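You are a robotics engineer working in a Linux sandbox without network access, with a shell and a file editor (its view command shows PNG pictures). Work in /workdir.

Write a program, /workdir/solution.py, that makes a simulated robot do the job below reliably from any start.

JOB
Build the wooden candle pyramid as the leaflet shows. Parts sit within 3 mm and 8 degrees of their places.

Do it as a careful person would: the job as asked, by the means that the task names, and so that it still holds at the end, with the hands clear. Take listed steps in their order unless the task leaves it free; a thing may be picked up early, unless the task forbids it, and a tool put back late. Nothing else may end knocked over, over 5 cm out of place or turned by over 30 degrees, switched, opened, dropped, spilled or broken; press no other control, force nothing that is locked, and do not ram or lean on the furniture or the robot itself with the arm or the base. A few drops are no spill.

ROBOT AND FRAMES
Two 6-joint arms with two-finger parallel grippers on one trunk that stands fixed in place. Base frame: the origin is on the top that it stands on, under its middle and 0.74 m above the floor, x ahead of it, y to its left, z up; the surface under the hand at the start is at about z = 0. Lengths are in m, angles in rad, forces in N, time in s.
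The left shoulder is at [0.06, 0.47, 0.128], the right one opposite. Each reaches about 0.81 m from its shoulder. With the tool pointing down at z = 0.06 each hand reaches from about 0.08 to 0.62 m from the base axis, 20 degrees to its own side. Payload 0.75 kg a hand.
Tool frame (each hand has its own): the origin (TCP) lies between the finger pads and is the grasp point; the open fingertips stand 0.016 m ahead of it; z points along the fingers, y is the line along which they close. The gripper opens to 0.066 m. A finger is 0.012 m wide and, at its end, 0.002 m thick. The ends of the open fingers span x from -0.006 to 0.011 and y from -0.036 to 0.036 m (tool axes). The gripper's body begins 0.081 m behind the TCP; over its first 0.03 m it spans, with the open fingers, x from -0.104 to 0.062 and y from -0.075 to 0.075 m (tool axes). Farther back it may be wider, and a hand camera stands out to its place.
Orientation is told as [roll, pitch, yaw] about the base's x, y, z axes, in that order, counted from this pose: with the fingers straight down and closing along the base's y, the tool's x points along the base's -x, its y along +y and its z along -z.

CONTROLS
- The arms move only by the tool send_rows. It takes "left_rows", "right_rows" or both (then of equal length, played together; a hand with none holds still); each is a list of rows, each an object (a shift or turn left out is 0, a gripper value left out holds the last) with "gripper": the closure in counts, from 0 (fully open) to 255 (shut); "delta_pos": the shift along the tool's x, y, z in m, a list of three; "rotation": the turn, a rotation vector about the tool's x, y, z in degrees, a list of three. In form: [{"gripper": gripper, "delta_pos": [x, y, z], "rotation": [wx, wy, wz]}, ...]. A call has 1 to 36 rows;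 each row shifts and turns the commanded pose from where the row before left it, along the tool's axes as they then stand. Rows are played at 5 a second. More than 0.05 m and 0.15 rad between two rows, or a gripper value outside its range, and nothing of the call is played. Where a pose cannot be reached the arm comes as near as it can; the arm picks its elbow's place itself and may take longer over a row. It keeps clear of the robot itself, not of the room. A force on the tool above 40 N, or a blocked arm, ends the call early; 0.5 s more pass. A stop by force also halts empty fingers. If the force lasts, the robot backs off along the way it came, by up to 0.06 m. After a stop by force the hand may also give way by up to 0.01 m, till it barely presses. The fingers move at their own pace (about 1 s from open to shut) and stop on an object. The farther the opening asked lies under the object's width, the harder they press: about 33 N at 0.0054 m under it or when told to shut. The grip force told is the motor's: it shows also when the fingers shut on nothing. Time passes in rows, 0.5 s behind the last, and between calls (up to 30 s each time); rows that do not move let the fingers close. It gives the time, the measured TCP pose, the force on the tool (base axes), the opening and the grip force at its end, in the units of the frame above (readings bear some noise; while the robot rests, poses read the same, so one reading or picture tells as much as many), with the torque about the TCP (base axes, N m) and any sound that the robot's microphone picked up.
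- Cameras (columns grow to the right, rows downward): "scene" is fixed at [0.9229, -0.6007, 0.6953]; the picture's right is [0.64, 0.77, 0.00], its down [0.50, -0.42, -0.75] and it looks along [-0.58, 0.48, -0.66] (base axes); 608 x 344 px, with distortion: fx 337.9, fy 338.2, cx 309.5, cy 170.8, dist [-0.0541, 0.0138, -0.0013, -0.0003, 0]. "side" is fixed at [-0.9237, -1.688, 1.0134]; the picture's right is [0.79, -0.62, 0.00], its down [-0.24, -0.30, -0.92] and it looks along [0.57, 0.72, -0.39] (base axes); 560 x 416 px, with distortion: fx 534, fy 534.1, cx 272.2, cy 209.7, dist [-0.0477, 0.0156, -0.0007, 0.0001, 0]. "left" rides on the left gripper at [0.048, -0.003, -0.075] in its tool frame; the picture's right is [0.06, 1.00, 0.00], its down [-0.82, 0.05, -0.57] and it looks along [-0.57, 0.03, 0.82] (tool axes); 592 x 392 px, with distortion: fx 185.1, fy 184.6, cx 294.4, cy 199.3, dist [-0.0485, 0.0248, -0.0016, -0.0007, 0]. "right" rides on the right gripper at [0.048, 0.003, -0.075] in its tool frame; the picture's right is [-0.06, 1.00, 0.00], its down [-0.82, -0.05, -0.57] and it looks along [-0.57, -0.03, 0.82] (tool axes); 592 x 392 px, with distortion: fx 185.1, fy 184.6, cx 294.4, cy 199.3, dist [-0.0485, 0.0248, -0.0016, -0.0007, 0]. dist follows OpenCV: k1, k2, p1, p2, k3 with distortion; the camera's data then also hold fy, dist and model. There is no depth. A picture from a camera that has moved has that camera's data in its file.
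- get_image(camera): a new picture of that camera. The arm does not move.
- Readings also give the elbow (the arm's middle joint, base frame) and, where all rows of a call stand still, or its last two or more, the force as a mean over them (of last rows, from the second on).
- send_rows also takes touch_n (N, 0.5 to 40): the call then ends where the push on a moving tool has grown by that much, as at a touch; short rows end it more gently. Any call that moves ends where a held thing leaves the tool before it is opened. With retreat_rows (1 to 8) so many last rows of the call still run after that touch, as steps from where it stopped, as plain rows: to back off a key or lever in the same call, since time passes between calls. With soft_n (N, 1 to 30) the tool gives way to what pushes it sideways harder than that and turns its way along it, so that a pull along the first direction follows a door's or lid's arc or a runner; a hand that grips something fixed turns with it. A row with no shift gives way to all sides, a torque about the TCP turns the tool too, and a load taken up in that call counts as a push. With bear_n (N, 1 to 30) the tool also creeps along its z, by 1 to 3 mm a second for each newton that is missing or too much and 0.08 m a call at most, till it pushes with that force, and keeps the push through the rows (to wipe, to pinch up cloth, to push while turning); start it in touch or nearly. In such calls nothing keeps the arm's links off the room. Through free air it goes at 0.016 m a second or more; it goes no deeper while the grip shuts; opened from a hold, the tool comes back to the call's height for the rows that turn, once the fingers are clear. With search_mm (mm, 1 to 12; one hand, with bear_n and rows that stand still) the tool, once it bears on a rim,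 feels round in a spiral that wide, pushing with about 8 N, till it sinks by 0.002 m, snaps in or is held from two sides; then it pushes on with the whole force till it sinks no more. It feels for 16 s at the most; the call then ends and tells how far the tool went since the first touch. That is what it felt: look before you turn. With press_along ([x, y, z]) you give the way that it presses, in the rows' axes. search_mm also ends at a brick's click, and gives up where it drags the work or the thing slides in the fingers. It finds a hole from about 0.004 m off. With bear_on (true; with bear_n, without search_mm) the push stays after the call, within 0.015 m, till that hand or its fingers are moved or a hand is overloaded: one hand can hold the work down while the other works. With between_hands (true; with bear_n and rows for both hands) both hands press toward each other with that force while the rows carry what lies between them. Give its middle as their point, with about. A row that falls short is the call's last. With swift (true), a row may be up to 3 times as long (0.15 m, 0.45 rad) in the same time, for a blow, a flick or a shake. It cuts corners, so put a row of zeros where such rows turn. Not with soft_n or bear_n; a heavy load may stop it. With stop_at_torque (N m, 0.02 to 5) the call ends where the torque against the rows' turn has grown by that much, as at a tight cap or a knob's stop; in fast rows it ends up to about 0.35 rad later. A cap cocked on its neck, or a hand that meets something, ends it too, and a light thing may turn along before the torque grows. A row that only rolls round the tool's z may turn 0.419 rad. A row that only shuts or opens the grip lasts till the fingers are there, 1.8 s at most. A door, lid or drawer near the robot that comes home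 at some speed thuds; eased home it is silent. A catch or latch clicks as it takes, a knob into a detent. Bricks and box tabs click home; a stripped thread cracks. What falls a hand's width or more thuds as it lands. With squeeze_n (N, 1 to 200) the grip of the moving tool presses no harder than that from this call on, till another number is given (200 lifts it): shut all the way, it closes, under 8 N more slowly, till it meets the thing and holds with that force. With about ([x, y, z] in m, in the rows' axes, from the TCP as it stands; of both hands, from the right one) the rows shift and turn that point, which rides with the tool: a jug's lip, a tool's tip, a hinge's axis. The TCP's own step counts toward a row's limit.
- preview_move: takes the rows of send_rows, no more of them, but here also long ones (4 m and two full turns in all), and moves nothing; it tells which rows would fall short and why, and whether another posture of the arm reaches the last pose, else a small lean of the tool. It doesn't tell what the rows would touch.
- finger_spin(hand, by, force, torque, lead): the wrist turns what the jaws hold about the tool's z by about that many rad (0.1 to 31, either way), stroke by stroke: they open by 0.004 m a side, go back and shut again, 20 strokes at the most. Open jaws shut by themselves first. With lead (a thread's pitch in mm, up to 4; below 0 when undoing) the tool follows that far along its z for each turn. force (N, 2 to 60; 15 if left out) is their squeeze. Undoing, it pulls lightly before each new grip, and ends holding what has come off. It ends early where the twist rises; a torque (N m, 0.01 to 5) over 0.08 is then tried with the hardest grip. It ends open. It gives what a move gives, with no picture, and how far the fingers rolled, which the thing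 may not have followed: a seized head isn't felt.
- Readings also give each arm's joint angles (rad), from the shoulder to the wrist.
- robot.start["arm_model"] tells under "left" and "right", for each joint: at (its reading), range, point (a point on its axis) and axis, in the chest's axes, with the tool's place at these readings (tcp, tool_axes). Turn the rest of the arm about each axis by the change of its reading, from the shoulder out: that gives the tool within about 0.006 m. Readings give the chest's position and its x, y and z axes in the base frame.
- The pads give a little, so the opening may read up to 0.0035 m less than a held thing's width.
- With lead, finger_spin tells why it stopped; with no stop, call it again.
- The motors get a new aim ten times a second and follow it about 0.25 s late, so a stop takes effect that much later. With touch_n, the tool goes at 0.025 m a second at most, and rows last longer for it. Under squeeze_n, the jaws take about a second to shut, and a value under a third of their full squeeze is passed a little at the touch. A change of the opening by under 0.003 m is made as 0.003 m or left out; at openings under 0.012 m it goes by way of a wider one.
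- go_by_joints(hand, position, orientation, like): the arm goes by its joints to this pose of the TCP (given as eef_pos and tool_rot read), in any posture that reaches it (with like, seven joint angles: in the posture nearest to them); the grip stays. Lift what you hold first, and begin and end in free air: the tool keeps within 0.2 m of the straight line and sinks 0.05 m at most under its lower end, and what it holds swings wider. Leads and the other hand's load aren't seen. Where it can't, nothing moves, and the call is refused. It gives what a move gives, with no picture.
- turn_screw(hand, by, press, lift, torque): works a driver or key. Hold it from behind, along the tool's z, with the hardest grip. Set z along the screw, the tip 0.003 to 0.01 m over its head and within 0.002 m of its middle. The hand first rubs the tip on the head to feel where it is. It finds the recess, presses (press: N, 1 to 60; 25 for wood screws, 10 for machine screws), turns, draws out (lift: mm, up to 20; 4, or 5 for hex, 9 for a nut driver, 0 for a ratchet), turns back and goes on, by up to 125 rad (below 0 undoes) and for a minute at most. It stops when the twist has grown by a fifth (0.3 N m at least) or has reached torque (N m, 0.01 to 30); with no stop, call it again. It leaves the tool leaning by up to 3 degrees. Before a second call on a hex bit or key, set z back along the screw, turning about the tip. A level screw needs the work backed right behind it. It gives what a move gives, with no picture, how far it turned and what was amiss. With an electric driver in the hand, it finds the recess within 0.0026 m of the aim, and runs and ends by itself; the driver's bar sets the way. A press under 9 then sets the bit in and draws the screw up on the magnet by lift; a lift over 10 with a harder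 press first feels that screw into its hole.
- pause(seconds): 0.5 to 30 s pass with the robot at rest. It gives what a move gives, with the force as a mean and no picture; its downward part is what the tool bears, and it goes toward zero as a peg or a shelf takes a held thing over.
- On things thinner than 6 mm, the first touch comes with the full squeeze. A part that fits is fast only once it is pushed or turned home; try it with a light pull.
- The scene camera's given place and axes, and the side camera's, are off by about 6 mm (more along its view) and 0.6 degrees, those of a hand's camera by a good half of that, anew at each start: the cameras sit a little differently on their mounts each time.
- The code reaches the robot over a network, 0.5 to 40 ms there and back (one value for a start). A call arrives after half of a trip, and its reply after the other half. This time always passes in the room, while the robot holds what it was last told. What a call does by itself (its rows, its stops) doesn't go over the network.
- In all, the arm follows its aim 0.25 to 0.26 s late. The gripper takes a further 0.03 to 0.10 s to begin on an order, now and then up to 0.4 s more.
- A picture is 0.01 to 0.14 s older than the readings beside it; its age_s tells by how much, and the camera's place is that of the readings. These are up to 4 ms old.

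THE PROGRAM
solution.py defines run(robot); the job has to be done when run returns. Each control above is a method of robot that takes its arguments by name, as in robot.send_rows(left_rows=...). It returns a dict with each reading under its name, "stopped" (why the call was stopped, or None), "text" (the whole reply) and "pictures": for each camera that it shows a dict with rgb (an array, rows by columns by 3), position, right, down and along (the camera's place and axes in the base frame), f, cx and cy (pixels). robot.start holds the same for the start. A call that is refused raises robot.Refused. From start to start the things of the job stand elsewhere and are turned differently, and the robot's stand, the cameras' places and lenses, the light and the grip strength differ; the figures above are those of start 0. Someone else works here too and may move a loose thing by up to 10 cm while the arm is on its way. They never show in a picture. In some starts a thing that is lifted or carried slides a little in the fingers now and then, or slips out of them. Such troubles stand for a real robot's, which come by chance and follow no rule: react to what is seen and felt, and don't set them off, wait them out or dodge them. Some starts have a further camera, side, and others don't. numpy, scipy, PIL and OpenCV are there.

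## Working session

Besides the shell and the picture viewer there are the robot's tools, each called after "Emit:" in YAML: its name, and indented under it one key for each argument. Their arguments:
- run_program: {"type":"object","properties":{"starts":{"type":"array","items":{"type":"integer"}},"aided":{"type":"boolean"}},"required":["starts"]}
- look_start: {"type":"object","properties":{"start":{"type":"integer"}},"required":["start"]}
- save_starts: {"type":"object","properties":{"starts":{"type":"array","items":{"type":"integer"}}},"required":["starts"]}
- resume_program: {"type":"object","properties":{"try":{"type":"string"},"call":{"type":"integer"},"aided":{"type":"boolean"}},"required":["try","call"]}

Start 0 reads:
clock: 0.0
left_eef_pos: [0.3355, 0.1148, 0.2375]
left_tool_rot: [0.01, 0.007, 0.0]
left_ft_force: [-0.5, -0.5, 0.6]
left_moment: [-0.03, 0.0, 0.0]
left_finger_gap: 0.066
left_gripper_force: 0.0
left_joint angles: [0.911, 0.337, 0.0, 1.079, 0.0, 1.738, 0.911]
left_elbow: [0.155, 0.3472, 0.391]
right_eef_pos: [0.3219, -0.1473, 0.2164]
right_tool_rot: [-0.011, 0.007, 0.002]
right_ft_force: [0.7, 0.3, 0.2]
right_moment: [-0.01, -0.04, -0.01]
right_finger_gap: 0.066
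right_gripper_force: 0.2
right_joint angles: [0.888, 0.201, 0.0, 1.351, 0.0, 1.604, 0.887]
right_elbow: [0.1341, -0.3779, 0.4101]
chest position: [0.0002, 0.0001, 0.128]
chest axes: [[1.0, 0.0, 0.0], [0.0, 1.0, 0.0], [0.0, 0.0, 1.0]]
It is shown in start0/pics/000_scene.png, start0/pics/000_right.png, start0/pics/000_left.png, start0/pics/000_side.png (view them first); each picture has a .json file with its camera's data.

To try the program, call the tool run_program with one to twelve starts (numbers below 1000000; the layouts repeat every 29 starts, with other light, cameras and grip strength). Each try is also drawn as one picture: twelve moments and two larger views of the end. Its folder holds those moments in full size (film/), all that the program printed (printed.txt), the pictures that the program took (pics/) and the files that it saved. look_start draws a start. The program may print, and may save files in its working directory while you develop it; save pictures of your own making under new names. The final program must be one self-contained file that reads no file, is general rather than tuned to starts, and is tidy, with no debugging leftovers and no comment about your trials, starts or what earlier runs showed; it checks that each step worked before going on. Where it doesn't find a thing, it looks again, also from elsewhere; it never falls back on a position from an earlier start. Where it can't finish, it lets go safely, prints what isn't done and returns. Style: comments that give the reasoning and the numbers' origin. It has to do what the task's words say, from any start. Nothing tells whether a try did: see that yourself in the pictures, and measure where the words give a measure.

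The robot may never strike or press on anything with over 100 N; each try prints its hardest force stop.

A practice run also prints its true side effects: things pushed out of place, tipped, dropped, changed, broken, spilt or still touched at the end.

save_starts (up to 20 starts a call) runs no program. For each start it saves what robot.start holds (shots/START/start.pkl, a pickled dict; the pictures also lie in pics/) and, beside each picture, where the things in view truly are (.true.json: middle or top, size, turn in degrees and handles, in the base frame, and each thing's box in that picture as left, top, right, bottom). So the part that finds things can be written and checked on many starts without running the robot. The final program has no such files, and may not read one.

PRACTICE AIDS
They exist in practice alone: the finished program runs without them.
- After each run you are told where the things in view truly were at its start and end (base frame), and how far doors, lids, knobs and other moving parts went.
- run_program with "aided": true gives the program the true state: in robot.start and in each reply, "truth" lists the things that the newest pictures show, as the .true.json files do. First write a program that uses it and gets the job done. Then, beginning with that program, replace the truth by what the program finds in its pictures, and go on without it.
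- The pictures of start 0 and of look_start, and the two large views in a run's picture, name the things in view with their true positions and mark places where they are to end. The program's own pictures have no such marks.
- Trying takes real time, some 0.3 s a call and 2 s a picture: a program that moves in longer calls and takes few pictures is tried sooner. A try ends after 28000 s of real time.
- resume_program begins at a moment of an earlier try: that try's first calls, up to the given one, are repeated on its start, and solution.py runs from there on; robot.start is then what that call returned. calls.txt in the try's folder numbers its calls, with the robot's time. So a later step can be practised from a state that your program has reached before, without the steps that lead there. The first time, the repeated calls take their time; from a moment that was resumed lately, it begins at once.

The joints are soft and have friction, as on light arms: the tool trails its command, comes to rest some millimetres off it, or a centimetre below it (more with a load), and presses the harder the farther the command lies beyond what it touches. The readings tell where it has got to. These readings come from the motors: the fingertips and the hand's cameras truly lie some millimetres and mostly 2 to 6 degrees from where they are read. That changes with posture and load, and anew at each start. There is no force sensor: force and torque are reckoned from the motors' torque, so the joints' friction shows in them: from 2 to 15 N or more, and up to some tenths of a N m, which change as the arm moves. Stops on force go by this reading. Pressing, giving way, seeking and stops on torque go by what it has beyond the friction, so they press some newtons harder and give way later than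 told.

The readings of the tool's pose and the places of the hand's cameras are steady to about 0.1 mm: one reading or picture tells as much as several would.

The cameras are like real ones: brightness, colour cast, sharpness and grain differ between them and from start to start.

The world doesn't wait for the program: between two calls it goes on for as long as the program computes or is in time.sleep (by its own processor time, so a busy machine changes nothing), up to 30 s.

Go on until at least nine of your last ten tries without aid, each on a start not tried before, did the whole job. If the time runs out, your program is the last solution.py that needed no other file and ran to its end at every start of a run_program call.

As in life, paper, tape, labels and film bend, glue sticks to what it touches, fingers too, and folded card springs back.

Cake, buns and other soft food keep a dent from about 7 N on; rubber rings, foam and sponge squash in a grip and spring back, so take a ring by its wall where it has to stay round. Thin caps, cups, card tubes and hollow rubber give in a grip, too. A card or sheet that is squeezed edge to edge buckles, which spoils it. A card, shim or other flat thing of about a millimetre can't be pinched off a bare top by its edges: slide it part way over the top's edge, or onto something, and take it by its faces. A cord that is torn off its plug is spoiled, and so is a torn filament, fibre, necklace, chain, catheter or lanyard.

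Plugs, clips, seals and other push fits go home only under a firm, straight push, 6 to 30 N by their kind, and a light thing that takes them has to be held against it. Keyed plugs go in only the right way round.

```bash
cd /workdir; ls -laR . | head -50; cat start0/pics/*.json; nproc; free -g; python3 --version
```

```text
.:
total 16
drwxr-xr-x  4 agent agent 4096 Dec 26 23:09 .
drwxr-xr-x 22 root  root  4096 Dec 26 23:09 ..
drwxr-xr-x  2 agent agent 4096 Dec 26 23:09 pics
drwxr-xr-x  3 agent agent 4096 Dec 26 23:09 start0

./pics:
total 8
drwxr-xr-x 2 agent agent 4096 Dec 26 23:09 .
drwxr-xr-x 4 agent agent 4096 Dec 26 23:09 ..

./start0:
total 12
drwxr-xr-x 3 agent agent 4096 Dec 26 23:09 .
drwxr-xr-x 4 agent agent 4096 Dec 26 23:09 ..
drwxr-xr-x 2 agent agent 4096 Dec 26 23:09 pics

./start0/pics:
total 1416
drwxr-xr-x 2 agent agent   4096 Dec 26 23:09 .
drwxr-xr-x 3 agent agent   4096 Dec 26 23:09 ..
-rw-r--r-- 1 agent agent    277 Jan  1  1970 000_left.json
-rw-r--r-- 1 agent agent 354324 Jan  1  1970 000_left.png
-rw-r--r-- 1 agent agent    281 Jan  1  1970 000_right.json
-rw-r--r-- 1 agent agent 293178 Jan  1  1970 000_right.png
-rw-r--r-- 1 agent agent    278 Jan  1  1970 000_scene.json
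-rw-r--r-- 1 agent agent 327801 Jan  1  1970 000_scene.png
-rw-r--r-- 1 agent agent    277 Jan  1  1970 000_side.json
-rw-r--r-- 1 agent agent 441369 Jan  1  1970 000_side.png
{"position": [0.2869, 0.112, 0.3133], "right": [-0.0593, 0.9982, 0.0102], "down": [0.8208, 0.0429, 0.5697], "along": [0.5682, 0.0421, -0.8217], "f": 185.1, "cx": 294.4, "cy": 199.3, "fy": 184.6, "dist": [-0.0485, 0.0248, -0.0016, -0.0007, 0], "model": "radial", "age_s": 0.095}{"position": [0.2752, -0.1449, 0.2904], "right": [0.0582, 0.9983, -0.0107], "down": [0.8211, -0.0418, 0.5691], "along": [0.5677, -0.0419, -0.8221], "f": 185.1, "cx": 294.4, "cy": 199.3, "fy": 184.6, "dist": [-0.0485, 0.0248, -0.0016, -0.0007, 0], "model": "radial", "age_s": 0.102}{"position": [0.9229, -0.6007, 0.6953], "right": [0.6423, 0.7665, 0.0], "down": [0.5043, -0.4226, -0.7531], "along": [-0.5772, 0.4837, -0.6579], "f": 337.9, "cx": 309.5, "cy": 170.8, "fy": 338.2, "dist": [-0.0541, 0.0138, -0.0013, -0.0003, 0], "model": "radial", "age_s": 0.096}{"position": [-0.9237, -1.688, 1.0134], "right": [0.786, -0.6182, 0.0], "down": [-0.2391, -0.3041, -0.9221], "along": [0.5701, 0.7248, -0.3869], "f": 534.0, "cx": 272.2, "cy": 209.7, "fy": 534.1, "dist": [-0.0477, 0.0156, -0.0007, 0.0001, 0], "model": "radial", "age_s": 0.107}2
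               total        used        free      shared  buff/cache   available
Mem:               3           0           3           0           0           3
Swap:              0           0           0
Python 3.13.15
```

View /workdir/start0/pics/000_scene.png

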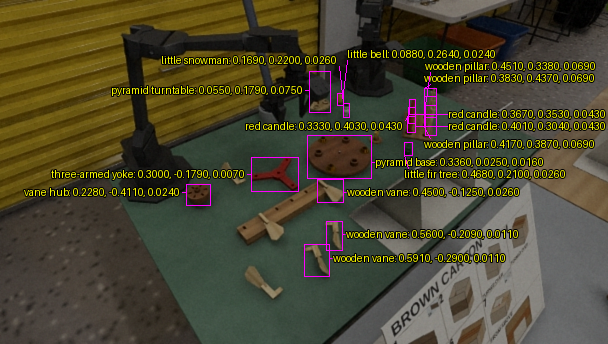

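View /workdir/start0/pics/000_right.png

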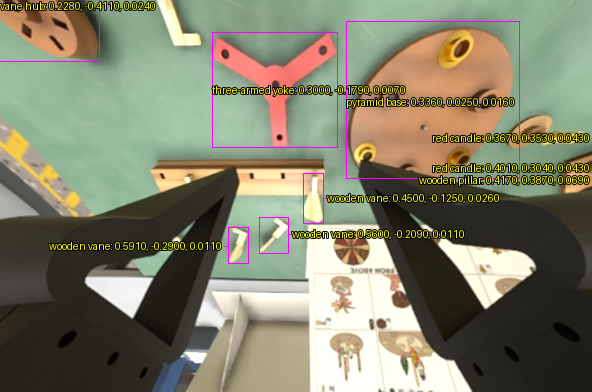

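View /workdir/start0/pics/000_left.png

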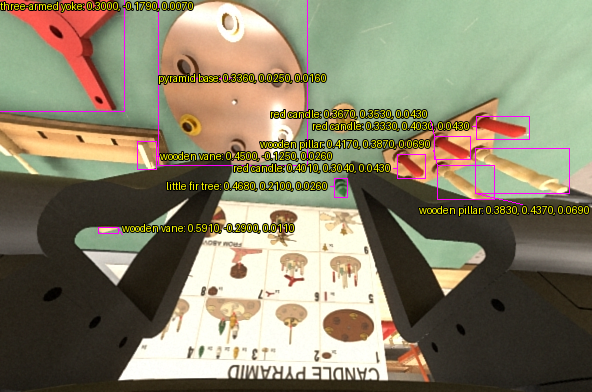

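View /workdir/start0/pics/000_side.png

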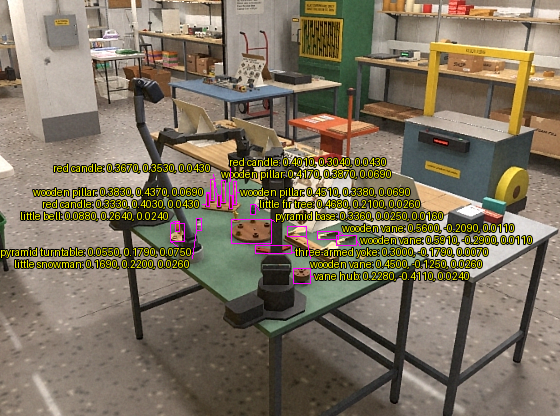

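Emit:
save_starts:
  starts: [0,1,2,3,4,5,6,7,8,9,10,11,12,13,14,15,16,17,18,19]

```text
shots/0: start.pkl, pics/000_scene.true.json, pics/000_right.true.json, pics/000_left.true.json, pics/000_side.true.json
shots/1: start.pkl, pics/000_scene.true.json, pics/000_right.true.json, pics/000_left.true.json, pics/000_side.true.json
shots/2: start.pkl, pics/000_scene.true.json, pics/000_right.true.json, pics/000_left.true.json, pics/000_side.true.json
shots/3: start.pkl, pics/000_scene.true.json, pics/000_right.true.json, pics/000_left.true.json, pics/000_side.true.json
shots/4: start.pkl, pics/000_scene.true.json, pics/000_right.true.json, pics/000_left.true.json, pics/000_side.true.json
shots/5: start.pkl, pics/000_scene.true.json, pics/000_right.true.json, pics/000_left.true.json, pics/000_side.true.json
shots/6: start.pkl, pics/000_scene.true.json, pics/000_right.true.json, pics/000_left.true.json, pics/000_side.true.json
shots/7: start.pkl, pics/000_scene.true.json, pics/000_right.true.json, pics/000_left.true.json, pics/000_side.true.json
shots/8: start.pkl, pics/000_scene.true.json, pics/000_right.true.json, pics/000_left.true.json, pics/000_side.true.json
shots/9: start.pkl, pics/000_scene.true.json, pics/000_right.true.json, pics/000_left.true.json, pics/000_side.true.json
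shots/10: start.pkl, pics/000_scene.true.json, pics/000_right.true.json, pics/000_left.true.json, pics/000_side.true.json
shots/11: start.pkl, pics/000_scene.true.json, pics/000_right.true.json, pics/000_left.true.json, pics/000_side.true.json
shots/12: start.pkl, pics/000_scene.true.json, pics/000_right.true.json, pics/000_left.true.json, pics/000_side.true.json
shots/13: start.pkl, pics/000_scene.true.json, pics/000_right.true.json, pics/000_left.true.json, pics/000_side.true.json
shots/14: start.pkl, pics/000_scene.true.json, pics/000_right.true.json, pics/000_left.true.json, pics/000_side.true.json
shots/15: start.pkl, pics/000_scene.true.json, pics/000_right.true.json, pics/000_left.true.json, pics/000_side.true.json
shots/16: start.pkl, pics/000_scene.true.json, pics/000_right.true.json, pics/000_left.true.json, pics/000_side.true.json
shots/17: start.pkl, pics/000_scene.true.json, pics/000_right.true.json, pics/000_left.true.json, pics/000_side.true.json
shots/18: start.pkl, pics/000_scene.true.json, pics/000_right.true.json, pics/000_left.true.json, pics/000_side.true.json
shots/19: start.pkl, pics/000_scene.true.json, pics/000_right.true.json, pics/000_left.true.json, pics/000_side.true.json
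```

Emit:
look_start:
  start: 1

```text
clock: 0.0
left_eef_pos: [0.3726, 0.1905, 0.2165]
left_tool_rot: [0.007, 0.009, 0.0]
left_ft_force: [-0.1, 0.4, -0.2]
left_moment: [0.02, 0.01, 0.01]
left_finger_gap: 0.0661
left_gripper_force: 0.1
left_joint angles: [0.73, 0.213, 0.0, 1.332, 0.0, 1.607, 0.728]
left_elbow: [0.1509, 0.3888, 0.409]
right_eef_pos: [0.3451, -0.0791, 0.2148]
right_tool_rot: [-0.01, 0.008, 0.003]
right_ft_force: [0.4, -0.2, 0.2]
right_moment: [-0.02, 0.0, -0.01]
right_finger_gap: 0.0661
right_gripper_force: 0.0
right_joint angles: [0.941, 0.476, 0.0, 0.937, 0.002, 1.742, 0.937]
right_elbow: [0.172, -0.3161, 0.3669]
chest position: [-0.0001, -0.0001, 0.128]
chest axes: [[1.0, 0.0004, 0.0], [-0.0004, 1.0, 0.0], [0.0, 0.0, 1.0]]
pictures: runs/002_start1/pics/000_scene.png, runs/002_start1/pics/000_right.png, runs/002_start1/pics/000_left.png, runs/002_start1/pics/000_side.png
```

```bash
cd /workdir; ls -R shots/0 runs; for f in shots/0/pics/*.true.json; do echo $f; cat $f; echo; done; python3 -c "
import pickle
d=pickle.load(open('shots/0/start.pkl','rb'))
for k,v in d.items():
    if k!='pictures': print(k,':',v)
for k,v in d['pictures'].items(): print(k,{a:(b if a!='rgb' else b.shape) for a,b in v.items()})
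"; pip list 2>/dev/null
```

```text
runs:
002_start1

runs/002_start1:
pics

runs/002_start1/pics:
000_left.json
000_left.png
000_right.json
000_right.png
000_scene.json
000_scene.png
000_side.json
000_side.png

shots/0:
pics
start.pkl

shots/0/pics:
000_left.json
000_left.png
000_left.true.json
000_right.json
000_right.png
000_right.true.json
000_scene.json
000_scene.png
000_scene.true.json
000_side.json
000_side.png
000_side.true.json
shots/0/pics/000_left.true.json
{"time_s": 0.0, "things": [{"name": "pyramid base", "centre": [0.336, 0.025, 0.016], "size": [0.206, 0.206, 0.031], "yaw": -92.0, "tilt": 0, "foot_top_z": [0.0, 0.031], "box": [158, -3, 307, 165]}, {"name": "wooden pillar", "centre": [0.383, 0.437, 0.069], "size": [0.016, 0.016, 0.122], "yaw": -55.0, "tilt": 0, "foot_top_z": [0.008, 0.13], "box": [475, 148, 569, 193]}, {"name": "red candle", "centre": [0.333, 0.403, 0.043], "size": [0.014, 0.014, 0.07], "yaw": -55.0, "tilt": 0, "foot_top_z": [0.008, 0.078], "box": [476, 116, 529, 139]}, {"name": "wooden pillar", "centre": [0.417, 0.387, 0.069], "size": [0.016, 0.016, 0.122], "yaw": -55.0, "tilt": 0, "foot_top_z": [0.008, 0.13], "box": [437, 165, 494, 199]}, {"name": "red candle", "centre": [0.367, 0.353, 0.043], "size": [0.014, 0.014, 0.07], "yaw": -55.0, "tilt": 0, "foot_top_z": [0.008, 0.078], "box": [434, 136, 470, 159]}, {"name": "wooden pillar", "centre": [0.451, 0.338, 0.069], "size": [0.016, 0.016, 0.122], "yaw": -55.0, "tilt": 0, "foot_top_z": [0.008, 0.13]}, {"name": "red candle", "centre": [0.401, 0.304, 0.043], "size": [0.014, 0.014, 0.07], "yaw": -55.0, "tilt": 0, "foot_top_z": [0.008, 0.078], "box": [397, 154, 425, 178]}, {"name": "pyramid turntable", "centre": [0.055, 0.179, 0.075], "size": [0.092, 0.092, 0.15], "yaw": -84.0, "tilt": 0, "foot_top_z":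 [0.0, 0.15]}, {"name": "little fir tree", "centre": [0.468, 0.21, 0.026], "size": [0.024, 0.024, 0.052], "yaw": 101.0, "tilt": 0, "foot_top_z": [0.0, 0.052], "box": [334, 178, 347, 197]}, {"name": "little snowman", "centre": [0.169, 0.22, 0.026], "size": [0.023, 0.023, 0.052], "yaw": -24.0, "tilt": 0, "foot_top_z": [0.0, 0.052]}, {"name": "little bell", "centre": [0.088, 0.264, 0.024], "size": [0.024, 0.024, 0.048], "yaw": 156.0, "tilt": 0, "foot_top_z": [0.0, 0.048]}, {"name": "three-armed yoke", "centre": [0.3, -0.179, 0.007], "size": [0.151, 0.131, 0.014], "yaw": -89.0, "tilt": 0, "foot_top_z": [0.0, 0.014], "box": [-130, -101, 124, 111]}, {"name": "vane hub", "centre": [0.228, -0.411, 0.024], "size": [0.062, 0.062, 0.048], "yaw": -108.0, "tilt": 0, "foot_top_z": [0.0, 0.048]}, {"name": "wooden vane", "centre": [0.45, -0.125, 0.026], "size": [0.09, 0.036, 0.036], "yaw": 0.0, "tilt": 0, "foot_top_z": [0.008, 0.045], "box": [137, 141, 156, 169]}, {"name": "wooden vane", "centre": [0.56, -0.209, 0.011], "size": [0.09, 0.036, 0.036], "yaw": -40.0, "tilt": 85, "foot_top_z": [-0.016, 0.038]}, {"name": "wooden vane", "centre": [0.591, -0.29, 0.011], "size": [0.09, 0.036, 0.036], "yaw": -24.0, "tilt": 85, "foot_top_z": [-0.016, 0.038], "box": [98, 227, 118, 233]}]}
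shots/0/pics/000_right.true.json
{"time_s": 0.0, "things": [{"name": "pyramid base", "centre": [0.336, 0.025, 0.016], "size": [0.206, 0.206, 0.031], "yaw": -92.0, "tilt": 0, "foot_top_z": [0.0, 0.031], "box": [346, 21, 519, 178]}, {"name": "wooden pillar", "centre": [0.383, 0.437, 0.069], "size": [0.016, 0.016, 0.122], "yaw": -55.0, "tilt": 0, "foot_top_z": [0.008, 0.13]}, {"name": "red candle", "centre": [0.333, 0.403, 0.043], "size": [0.014, 0.014, 0.07], "yaw": -55.0, "tilt": 0, "foot_top_z": [0.008, 0.078]}, {"name": "wooden pillar", "centre": [0.417, 0.387, 0.069], "size": [0.016, 0.016, 0.122], "yaw": -55.0, "tilt": 0, "foot_top_z": [0.008, 0.13], "box": [681, 166, 755, 191]}, {"name": "red candle", "centre": [0.367, 0.353, 0.043], "size": [0.014, 0.014, 0.07], "yaw": -55.0, "tilt": 0, "foot_top_z": [0.008, 0.078], "box": [693, 126, 759, 150]}, {"name": "wooden pillar", "centre": [0.451, 0.338, 0.069], "size": [0.016, 0.016, 0.122], "yaw": -55.0, "tilt": 0, "foot_top_z": [0.008, 0.13]}, {"name": "red candle", "centre": [0.401, 0.304, 0.043], "size": [0.014, 0.014, 0.07], "yaw": -55.0, "tilt": 0, "foot_top_z": [0.008, 0.078], "box": [596, 155, 736, 190]}, {"name": "pyramid turntable", "centre": [0.055, 0.179, 0.075], "size": [0.092, 0.092, 0.15], "yaw": -84.0, "tilt": 0, "foot_top_z": [0.0, 0.15]}, {"name": "little fir tree", "centre": [0.468, 0.21, 0.026], "size": [0.024, 0.024, 0.052], "yaw": 101.0, "tilt": 0, "foot_top_z": [0.0, 0.052]}, {"name": "little snowman", "centre": [0.169, 0.22, 0.026], "size": [0.023, 0.023, 0.052], "yaw": -24.0, "tilt": 0, "foot_top_z": [0.0, 0.052]}, {"name": "little bell", "centre": [0.088, 0.264, 0.024], "size": [0.024, 0.024, 0.048], "yaw": 156.0, "tilt": 0, "foot_top_z": [0.0, 0.048]}, {"name": "three-armed yoke", "centre": [0.3,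 -0.179, 0.007], "size": [0.151, 0.131, 0.014], "yaw": -89.0, "tilt": 0, "foot_top_z": [0.0, 0.014], "box": [212, 32, 337, 147]}, {"name": "vane hub", "centre": [0.228, -0.411, 0.024], "size": [0.062, 0.062, 0.048], "yaw": -108.0, "tilt": 0, "foot_top_z": [0.0, 0.048], "box": [-54, -69, 99, 61]}, {"name": "wooden vane", "centre": [0.45, -0.125, 0.026], "size": [0.09, 0.036, 0.036], "yaw": 0.0, "tilt": 0, "foot_top_z": [0.008, 0.045], "box": [303, 173, 323, 223]}, {"name": "wooden vane", "centre": [0.56, -0.209, 0.011], "size": [0.09, 0.036, 0.036], "yaw": -40.0, "tilt": 85, "foot_top_z": [-0.016, 0.038], "box": [259, 217, 288, 253]}, {"name": "wooden vane", "centre": [0.591, -0.29, 0.011], "size": [0.09, 0.036, 0.036], "yaw": -24.0, "tilt": 85, "foot_top_z": [-0.016, 0.038], "box": [228, 227, 248, 263]}]}
shots/0/pics/000_scene.true.json
{"time_s": 0.0, "things": [{"name": "pyramid base", "centre": [0.336, 0.025, 0.016], "size": [0.206, 0.206, 0.031], "yaw": -92.0, "tilt": 0, "foot_top_z": [0.0, 0.031], "box": [307, 135, 371, 178]}, {"name": "wooden pillar", "centre": [0.383, 0.437, 0.069], "size": [0.016, 0.016, 0.122], "yaw": -55.0, "tilt": 0, "foot_top_z": [0.008, 0.13], "box": [424, 88, 436, 117]}, {"name": "red candle", "centre": [0.333, 0.403, 0.043], "size": [0.014, 0.014, 0.07], "yaw": -55.0, "tilt": 0, "foot_top_z": [0.008, 0.078], "box": [409, 99, 415, 114]}, {"name": "wooden pillar", "centre": [0.417, 0.387, 0.069], "size": [0.016, 0.016, 0.122], "yaw": -55.0, "tilt": 0, "foot_top_z": [0.008, 0.13], "box": [424, 96, 436, 126]}, {"name": "red candle", "centre": [0.367, 0.353, 0.043], "size": [0.014, 0.014, 0.07], "yaw": -55.0, "tilt": 0, "foot_top_z": [0.008, 0.078], "box": [408, 107, 415, 123]}, {"name": "wooden pillar", "centre": [0.451, 0.338, 0.069], "size":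 [0.016, 0.016, 0.122], "yaw": -55.0, "tilt": 0, "foot_top_z": [0.008, 0.13], "box": [425, 105, 436, 135]}, {"name": "red candle", "centre": [0.401, 0.304, 0.043], "size": [0.014, 0.014, 0.07], "yaw": -55.0, "tilt": 0, "foot_top_z": [0.008, 0.078], "box": [407, 116, 415, 132]}, {"name": "pyramid turntable", "centre": [0.055, 0.179, 0.075], "size": [0.092, 0.092, 0.15], "yaw": -84.0, "tilt": 0, "foot_top_z": [0.0, 0.15], "box": [309, 71, 330, 112]}, {"name": "little fir tree", "centre": [0.468, 0.21, 0.026], "size": [0.024, 0.024, 0.052], "yaw": 101.0, "tilt": 0, "foot_top_z": [0.0, 0.052], "box": [404, 142, 412, 155]}, {"name": "little snowman", "centre": [0.169, 0.22, 0.026], "size": [0.023, 0.023, 0.052], "yaw": -24.0, "tilt": 0, "foot_top_z": [0.0, 0.052], "box": [343, 103, 349, 117]}, {"name": "little bell", "centre": [0.088, 0.264, 0.024], "size": [0.024, 0.024, 0.048], "yaw": 156.0, "tilt": 0, "foot_top_z": [0.0, 0.048], "box": [337, 93, 343, 105]}, {"name": "three-armed yoke", "centre": [0.3, -0.179, 0.007], "size": [0.151, 0.131, 0.014], "yaw": -89.0, "tilt": 0, "foot_top_z": [0.0, 0.014], "box": [251, 157, 298, 191]}, {"name": "vane hub", "centre": [0.228, -0.411, 0.024], "size": [0.062, 0.062, 0.048], "yaw": -108.0, "tilt": 0, "foot_top_z": [0.0, 0.048], "box": [186, 184, 210, 205]}, {"name": "wooden vane", "centre": [0.45, -0.125, 0.026], "size": [0.09, 0.036, 0.036], "yaw": 0.0, "tilt": 0, "foot_top_z": [0.008, 0.045], "box": [317, 179, 343, 202]}, {"name": "wooden vane", "centre": [0.56, -0.209, 0.011], "size": [0.09, 0.036, 0.036], "yaw": -40.0, "tilt": 85, "foot_top_z": [-0.016, 0.038], "box": [326, 221, 342, 250]}, {"name": "wooden vane", "centre": [0.591, -0.29, 0.011], "size": [0.09, 0.036, 0.036], "yaw": -24.0, "tilt": 85, "foot_top_z": [-0.016, 0.038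], "box": [304, 244, 329, 276]}]}
shots/0/pics/000_side.true.json
{"time_s": 0.0, "things": [{"name": "pyramid base", "centre": [0.336, 0.025, 0.016], "size": [0.206, 0.206, 0.031], "yaw": -92.0, "tilt": 0, "foot_top_z": [0.0, 0.031], "box": [231, 219, 271, 243]}, {"name": "wooden pillar", "centre": [0.383, 0.437, 0.069], "size": [0.016, 0.016, 0.122], "yaw": -55.0, "tilt": 0, "foot_top_z": [0.008, 0.13], "box": [210, 179, 214, 200]}, {"name": "red candle", "centre": [0.333, 0.403, 0.043], "size": [0.014, 0.014, 0.07], "yaw": -55.0, "tilt": 0, "foot_top_z": [0.008, 0.078], "box": [206, 193, 209, 206]}, {"name": "wooden pillar", "centre": [0.417, 0.387, 0.069], "size": [0.016, 0.016, 0.122], "yaw": -55.0, "tilt": 0, "foot_top_z": [0.008, 0.13], "box": [221, 180, 225, 202]}, {"name": "red candle", "centre": [0.367, 0.353, 0.043], "size": [0.014, 0.014, 0.07], "yaw": -55.0, "tilt": 0, "foot_top_z": [0.008, 0.078], "box": [217, 195, 220, 206]}, {"name": "wooden pillar", "centre": [0.451, 0.338, 0.069], "size": [0.016, 0.016, 0.122], "yaw": -55.0, "tilt": 0, "foot_top_z": [0.008, 0.13], "box": [233, 181, 236, 204]}, {"name": "red candle", "centre": [0.401, 0.304, 0.043], "size": [0.014, 0.014, 0.07], "yaw": -55.0, "tilt": 0, "foot_top_z": [0.008, 0.078], "box": [229, 195, 232, 208]}, {"name": "pyramid turntable", "centre": [0.055, 0.179, 0.075], "size": [0.092, 0.092, 0.15], "yaw": -84.0, "tilt": 0, "foot_top_z": [0.0, 0.15], "box": [170, 223, 184, 241]}, {"name": "little fir tree", "centre": [0.468, 0.21, 0.026], "size": [0.024, 0.024, 0.052], "yaw": 101.0, "tilt": 0, "foot_top_z": [0.0, 0.052], "box": [250, 204, 255, 214]}, {"name": "little snowman", "centre": [0.169, 0.22, 0.026], "size": [0.023, 0.023, 0.052], "yaw": -24.0, "tilt": 0, "foot_top_z": [0.0, 0.052], "box": [196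, 218, 201, 230]}, {"name": "little bell", "centre": [0.088, 0.264, 0.024], "size": [0.024, 0.024, 0.048], "yaw": 156.0, "tilt": 0, "foot_top_z": [0.0, 0.048], "box": [175, 221, 179, 231]}, {"name": "three-armed yoke", "centre": [0.3, -0.179, 0.007], "size": [0.151, 0.131, 0.014], "yaw": -89.0, "tilt": 0, "foot_top_z": [0.0, 0.014], "box": [255, 245, 291, 253]}, {"name": "vane hub", "centre": [0.228, -0.411, 0.024], "size": [0.062, 0.062, 0.048], "yaw": -108.0, "tilt": 0, "foot_top_z": [0.0, 0.048], "box": [293, 268, 310, 283]}, {"name": "wooden vane", "centre": [0.45, -0.125, 0.026], "size": [0.09, 0.036, 0.036], "yaw": 0.0, "tilt": 0, "foot_top_z": [0.008, 0.045], "box": [287, 226, 306, 236]}, {"name": "wooden vane", "centre": [0.56, -0.209, 0.011], "size": [0.09, 0.036, 0.036], "yaw": -40.0, "tilt": 85, "foot_top_z": [-0.016, 0.038], "box": [317, 231, 338, 239]}, {"name": "wooden vane", "centre": [0.591, -0.29, 0.011], "size": [0.09, 0.036, 0.036], "yaw": -24.0, "tilt": 85, "foot_top_z": [-0.016, 0.038], "box": [336, 235, 356, 245]}]}
stopped : None
text : clock: 0.0
left_eef_pos: [0.3355, 0.1148, 0.2375]
left_tool_rot: [0.01, 0.007, 0.0]
left_ft_force: [-0.5, -0.5, 0.6]
left_moment: [-0.03, 0.0, 0.0]
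left_finger_gap: 0.066
left_gripper_force: 0.0
left_joint angles: [0.911, 0.337, 0.0, 1.079, 0.0, 1.738, 0.911]
left_elbow: [0.155, 0.3472, 0.391]
right_eef_pos: [0.3219, -0.1473, 0.2164]
right_tool_rot: [-0.011, 0.007, 0.002]
right_ft_force: [0.7, 0.3, 0.2]
right_moment: [-0.01, -0.04, -0.01]
right_finger_gap: 0.066
right_gripper_force: 0.2
right_joint angles: [0.888, 0.201, 0.0, 1.351, 0.0, 1.604, 0.887]
right_elbow: [0.1341, -0.3779, 0.4101]
chest position: [0.0002, 0.0001, 0.128]
chest axes: [[1.0, 0.0, 0.0], [0.0, 1.0, 0.0], [0.0, 0.0, 1.0]]
clock : 0.0
left_eef_pos : [0.3355, 0.1148, 0.2375]
left_tool_rot : [0.01, 0.007, 0.0]
left_ft_force : [-0.5, -0.5, 0.6]
left_moment : [-0.03, 0.0, 0.0]
left_finger_gap : 0.066
left_gripper_force : 0.0
left_joint angles : [0.911, 0.337, 0.0, 1.079, 0.0, 1.738, 0.911]
left_elbow : [0.155, 0.3472, 0.391]
right_eef_pos : [0.3219, -0.1473, 0.2164]
right_tool_rot : [-0.011, 0.007, 0.002]
right_ft_force : [0.7, 0.3, 0.2]
right_moment : [-0.01, -0.04, -0.01]
right_finger_gap : 0.066
right_gripper_force : 0.2
right_joint angles : [0.888, 0.201, 0.0, 1.351, 0.0, 1.604, 0.887]
right_elbow : [0.1341, -0.3779, 0.4101]
chest position : [0.0002, 0.0001, 0.128]
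chest axes : [[1.0, 0.0, 0.0], [0.0, 1.0, 0.0], [0.0, 0.0, 1.0]]
arm_model : {'left': {'at': [0.91124, 0.33772, 0.0, 1.07896, 0.00017, 1.73765, 0.91036], 'range': [[-3.05433, 3.05433], [-1.81514, 1.22173], [0.0, 0.0], [0.03491, 3.10669], [-3.05433, 3.05433], [-1.8326, 2.19911], [-3.05433, 3.05433]], 'point': [[0.06, 0.47, -0.048], [0.06, 0.47, 0.0], [0.06, 0.47, 0.0], [0.1553, 0.3471, 0.2634], [0.2764, 0.1909, 0.2941], [0.337, 0.1128, 0.3094], [0.3362, 0.1138, 0.2047]], 'axis': [[0.0, 0.0, -1.0], [0.7903, 0.6128, 0.0], [0.0, 0.0, 0.0], [0.7903, 0.6128, 0.0], [-0.6055, 0.7809, -0.1535], [0.7903, 0.6128, -0.0002], [0.0079, -0.0099, 0.9999]], 'slides': [False, False, False, False, False, False, False], 'tcp': [0.3355, 0.1148, 0.1097], 'tool_axes': [[-1.0, 0.0001, 0.0071], [0.0002, 1.0, 0.0099], [-0.0071, 0.0099, -0.9999]]}, 'right': {'at': [0.88837, 0.20019, 0.0, 1.35141, 0.00052, 1.60326, 0.88593], 'range': [[-3.05433, 3.05433], [-1.81514, 1.22173], [0.0, 0.0], [0.03491, 3.10669], [-3.05433, 3.05433], [-1.8326, 2.19911], [-3.05433, 3.05433]], 'point': [[0.06, -0.47, -0.048], [0.06, -0.47, 0.0], [0.06, -0.47, 0.0], [0.1344, -0.3784, 0.2822], [0.2606, -0.2233, 0.2861], [0.3236, -0.1457, 0.288], [0.3227, -0.1467, 0.1833]], 'axis': [[0.0, 0.0, 1.0], [-0.776, 0.6307, 0.0], [0.0, 0.0, 0.0], [-0.776, 0.6307, 0.0], [0.6306, 0.7759, 0.0193], [-0.776, 0.6307, 0.0004], [-0.0086, -0.0099, -0.9999]], 'slides': [False, False, False, False, False, False, False], 'tcp': [0.322, -0.1476, 0.0883], 'tool_axes': [[-1.0, -0.0016, 0.0078], [-0.0017, 1.0, -0.0099], [-0.0078, -0.0099, -0.9999]]}}
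scene {'position': array([ 0.9229, -0.6007,  0.6953]), 'right': array([0.6423, 0.7665, 0.    ]), 'down': array([ 0.5043, -0.4226, -0.7531]), 'along': array([-0.5772,  0.4837, -0.6579]), 'f': 337.9, 'cx': 309.5, 'cy': 170.8, 'fy': 338.2, 'dist': array([-0.0541,  0.0138, -0.0013, -0.0003,  0.    ]), 'model': 'radial', 'age_s': 0.096, 'rgb': (344, 608, 3)}
right {'position': array([ 0.2752, -0.1449,  0.2904]), 'right': array([ 0.0582,  0.9983, -0.0107]), 'down': array([ 0.8211, -0.0418,  0.5691]), 'along': array([ 0.5677, -0.0419, -0.8221]), 'f': 185.1, 'cx': 294.4, 'cy': 199.3, 'fy': 184.6, 'dist': array([-0.0485,  0.0248, -0.0016, -0.0007,  0.    ]), 'model': 'radial', 'age_s': 0.102, 'rgb': (392, 592, 3)}
left {'position': array([0.2869, 0.112 , 0.3133]), 'right': array([-0.0593,  0.9982,  0.0102]), 'down': array([0.8208, 0.0429, 0.5697]), 'along': array([ 0.5682,  0.0421, -0.8217]), 'f': 185.1, 'cx': 294.4, 'cy': 199.3, 'fy': 184.6, 'dist': array([-0.0485,  0.0248, -0.0016, -0.0007,  0.    ]), 'model': 'radial', 'age_s': 0.095, 'rgb': (392, 592, 3)}
side {'position': array([-0.9237, -1.688 ,  1.0134]), 'right': array([ 0.786 , -0.6182,  0.    ]), 'down': array([-0.2391, -0.3041, -0.9221]), 'along': array([ 0.5701,  0.7248, -0.3869]), 'f': 534.0, 'cx': 272.2, 'cy': 209.7, 'fy': 534.1, 'dist': array([-0.0477,  0.0156, -0.0007,  0.0001,  0.    ]), 'model': 'radial', 'age_s': 0.107, 'rgb': (416, 560, 3)}
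```

```bash
cd /workdir; python3 -c "
import numpy, scipy, cv2, PIL; print(numpy.__version__, scipy.__version__, cv2.__version__, PIL.__version__)
try:
    import matplotlib; print('mpl')
except Exception as e: print(e)
for m in ['torch','sklearn','numba','mujoco','skimage']:
    try:
        __import__(m); print(m)
    except Exception as e: print(e)
"; which gcc g++ cc clang; mkdir -p v; python3 -c "
import cv2,pickle,numpy as np
for s in [0]:
    d=pickle.load(open(f'shots/{s}/start.pkl','rb'))
    for k,v in d['pictures'].items():
        im=cv2.resize(v['rgb'][:,:,::-1],None,fx=2.5,fy=2.5,interpolation=cv2.INTER_CUBIC)
        cv2.imwrite(f'v/s{s}_{k}.png',im)
"
```

```text
2.3.5 1.16.1 4.12.0 12.3.0
No module named 'matplotlib'
No module named 'torch'
No module named 'sklearn'
No module named 'numba'
mujoco
No module named 'skimage'which: no gcc in (/usr/local/sbin:/usr/local/bin:/usr/sbin:/usr/bin:/sbin:/bin)
which: no g++ in (/usr/local/sbin:/usr/local/bin:/usr/sbin:/usr/bin:/sbin:/bin)
which: no cc in (/usr/local/sbin:/usr/local/bin:/usr/sbin:/usr/bin:/sbin:/bin)
which: no clang in (/usr/local/sbin:/usr/local/bin:/usr/sbin:/usr/bin:/sbin:/bin)
```

View /workdir/v/s0_scene.png

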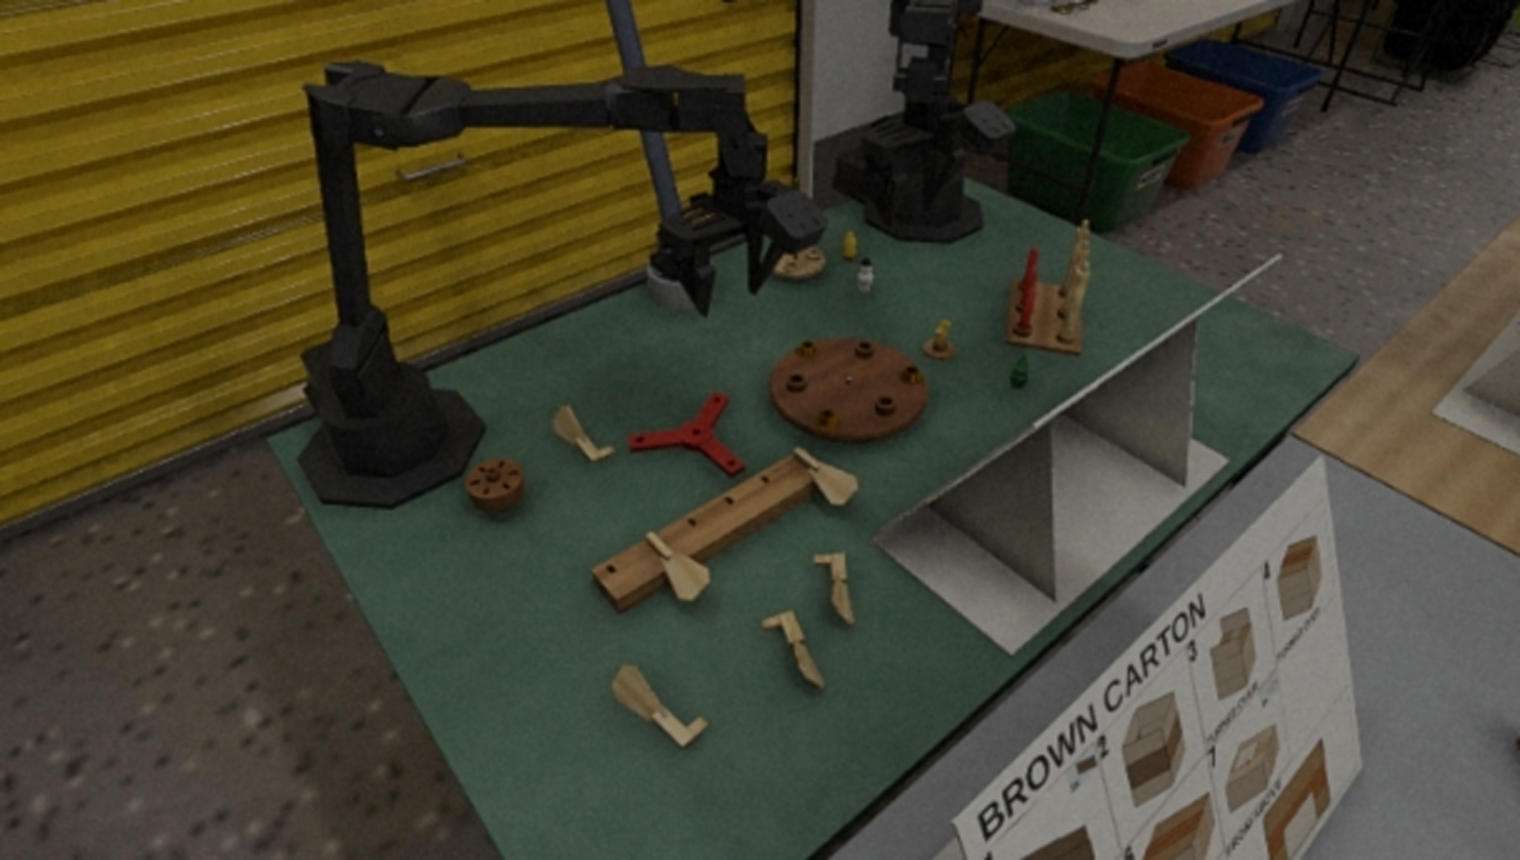

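View /workdir/v/s0_left.png

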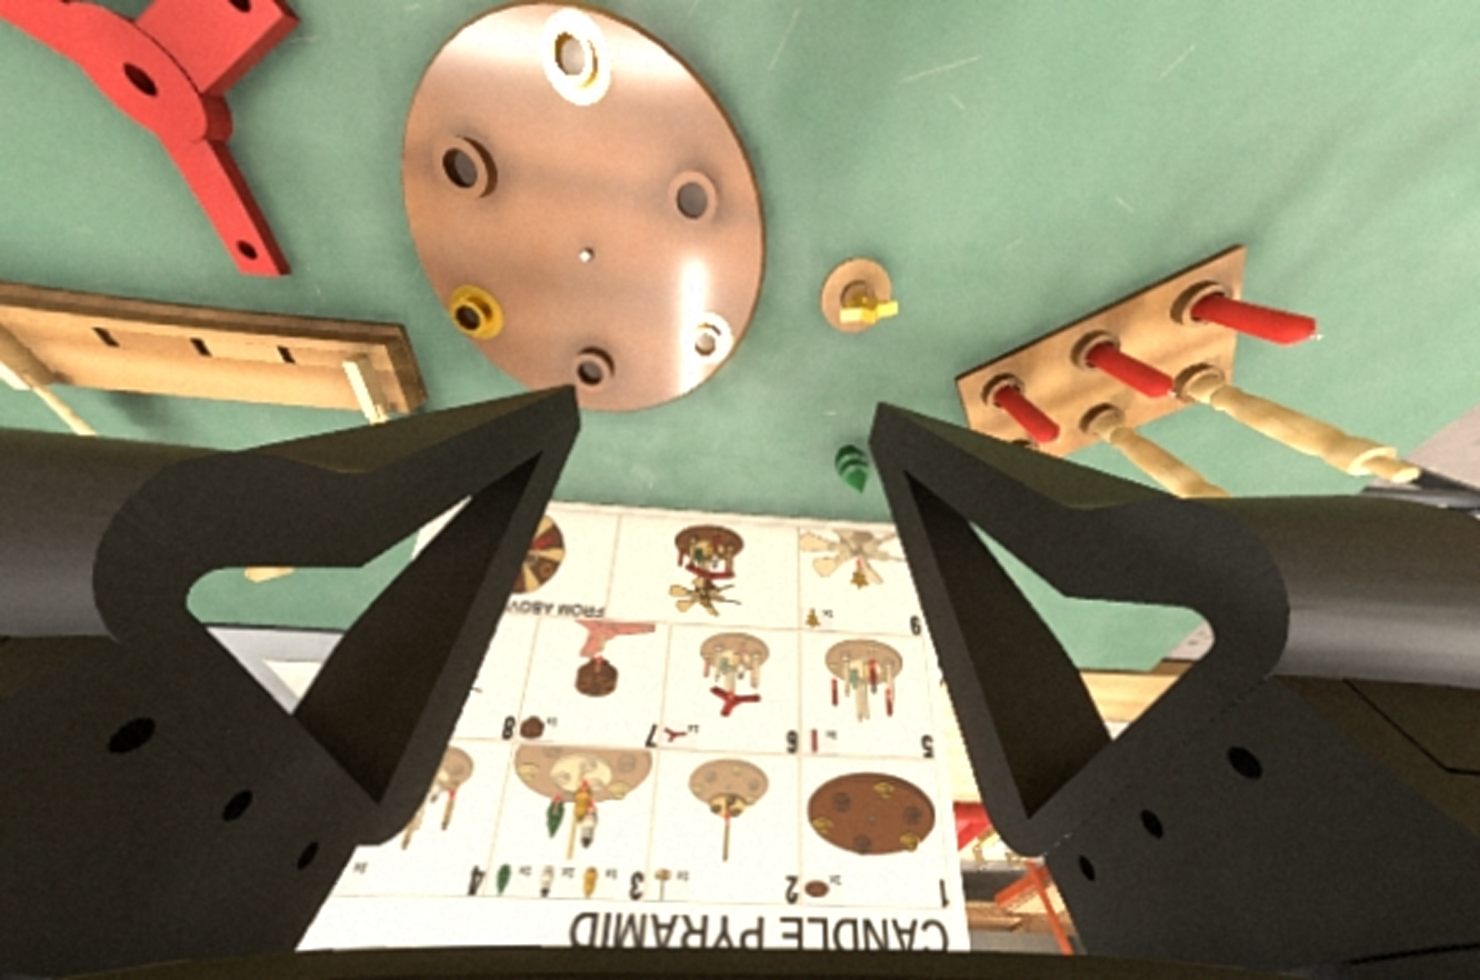

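View /workdir/v/s0_right.png

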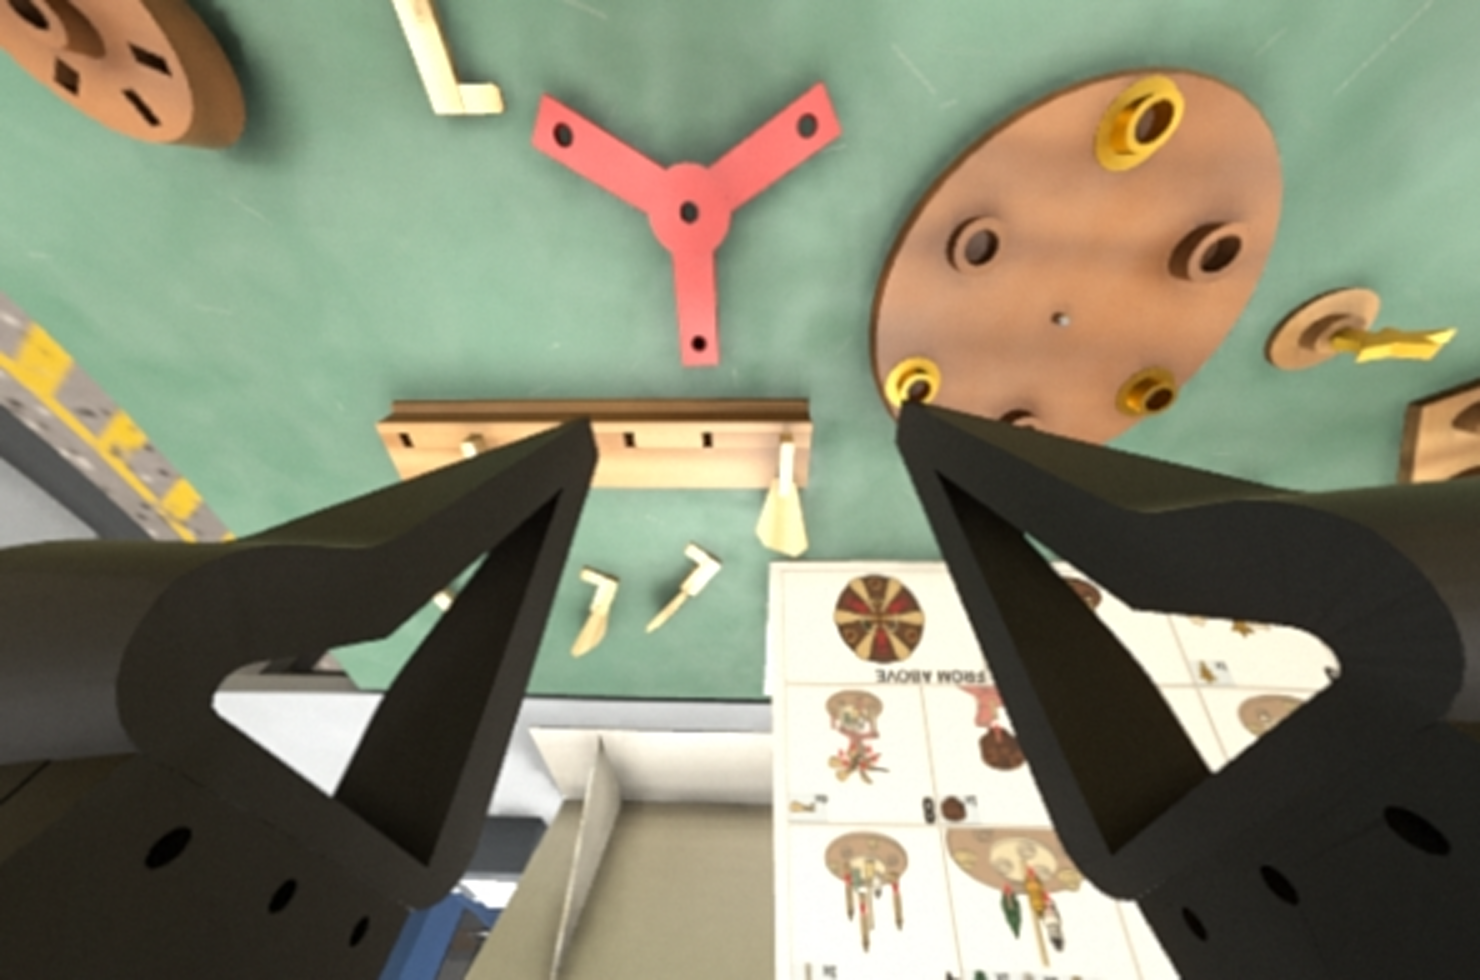

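Emit:
save_starts:
  starts: [20,21,22,23,24,25,26,27,28,29,30,31,32,33,34,35,36,37,38,39]

```text
shots/20: start.pkl, pics/000_scene.true.json, pics/000_right.true.json, pics/000_left.true.json, pics/000_side.true.json
shots/21: start.pkl, pics/000_scene.true.json, pics/000_right.true.json, pics/000_left.true.json, pics/000_side.true.json
shots/22: start.pkl, pics/000_scene.true.json, pics/000_right.true.json, pics/000_left.true.json, pics/000_side.true.json
shots/23: start.pkl, pics/000_scene.true.json, pics/000_right.true.json, pics/000_left.true.json, pics/000_side.true.json
shots/24: start.pkl, pics/000_scene.true.json, pics/000_right.true.json, pics/000_left.true.json, pics/000_side.true.json
shots/25: start.pkl, pics/000_scene.true.json, pics/000_right.true.json, pics/000_left.true.json, pics/000_side.true.json
shots/26: start.pkl, pics/000_scene.true.json, pics/000_right.true.json, pics/000_left.true.json, pics/000_side.true.json
shots/27: start.pkl, pics/000_scene.true.json, pics/000_right.true.json, pics/000_left.true.json, pics/000_side.true.json
shots/28: start.pkl, pics/000_scene.true.json, pics/000_right.true.json, pics/000_left.true.json, pics/000_side.true.json
shots/29: start.pkl, pics/000_scene.true.json, pics/000_right.true.json, pics/000_left.true.json, pics/000_side.true.json
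shots/30: start.pkl, pics/000_scene.true.json, pics/000_right.true.json, pics/000_left.true.json, pics/000_side.true.json
shots/31: start.pkl, pics/000_scene.true.json, pics/000_right.true.json, pics/000_left.true.json, pics/000_side.true.json
shots/32: start.pkl, pics/000_scene.true.json, pics/000_right.true.json, pics/000_left.true.json, pics/000_side.true.json
shots/33: start.pkl, pics/000_scene.true.json, pics/000_right.true.json, pics/000_left.true.json, pics/000_side.true.json
shots/34: start.pkl, pics/000_scene.true.json, pics/000_right.true.json, pics/000_left.true.json, pics/000_side.true.json
shots/35: start.pkl, pics/000_scene.true.json, pics/000_right.true.json, pics/000_left.true.json, pics/000_side.true.json
shots/36: start.pkl, pics/000_scene.true.json, pics/000_right.true.json, pics/000_left.true.json, pics/000_side.true.json
shots/37: start.pkl, pics/000_scene.true.json, pics/000_right.true.json, pics/000_left.true.json, pics/000_side.true.json
shots/38: start.pkl, pics/000_scene.true.json, pics/000_right.true.json, pics/000_left.true.json, pics/000_side.true.json
shots/39: start.pkl, pics/000_scene.true.json, pics/000_right.true.json, pics/000_left.true.json, pics/000_side.true.json
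```

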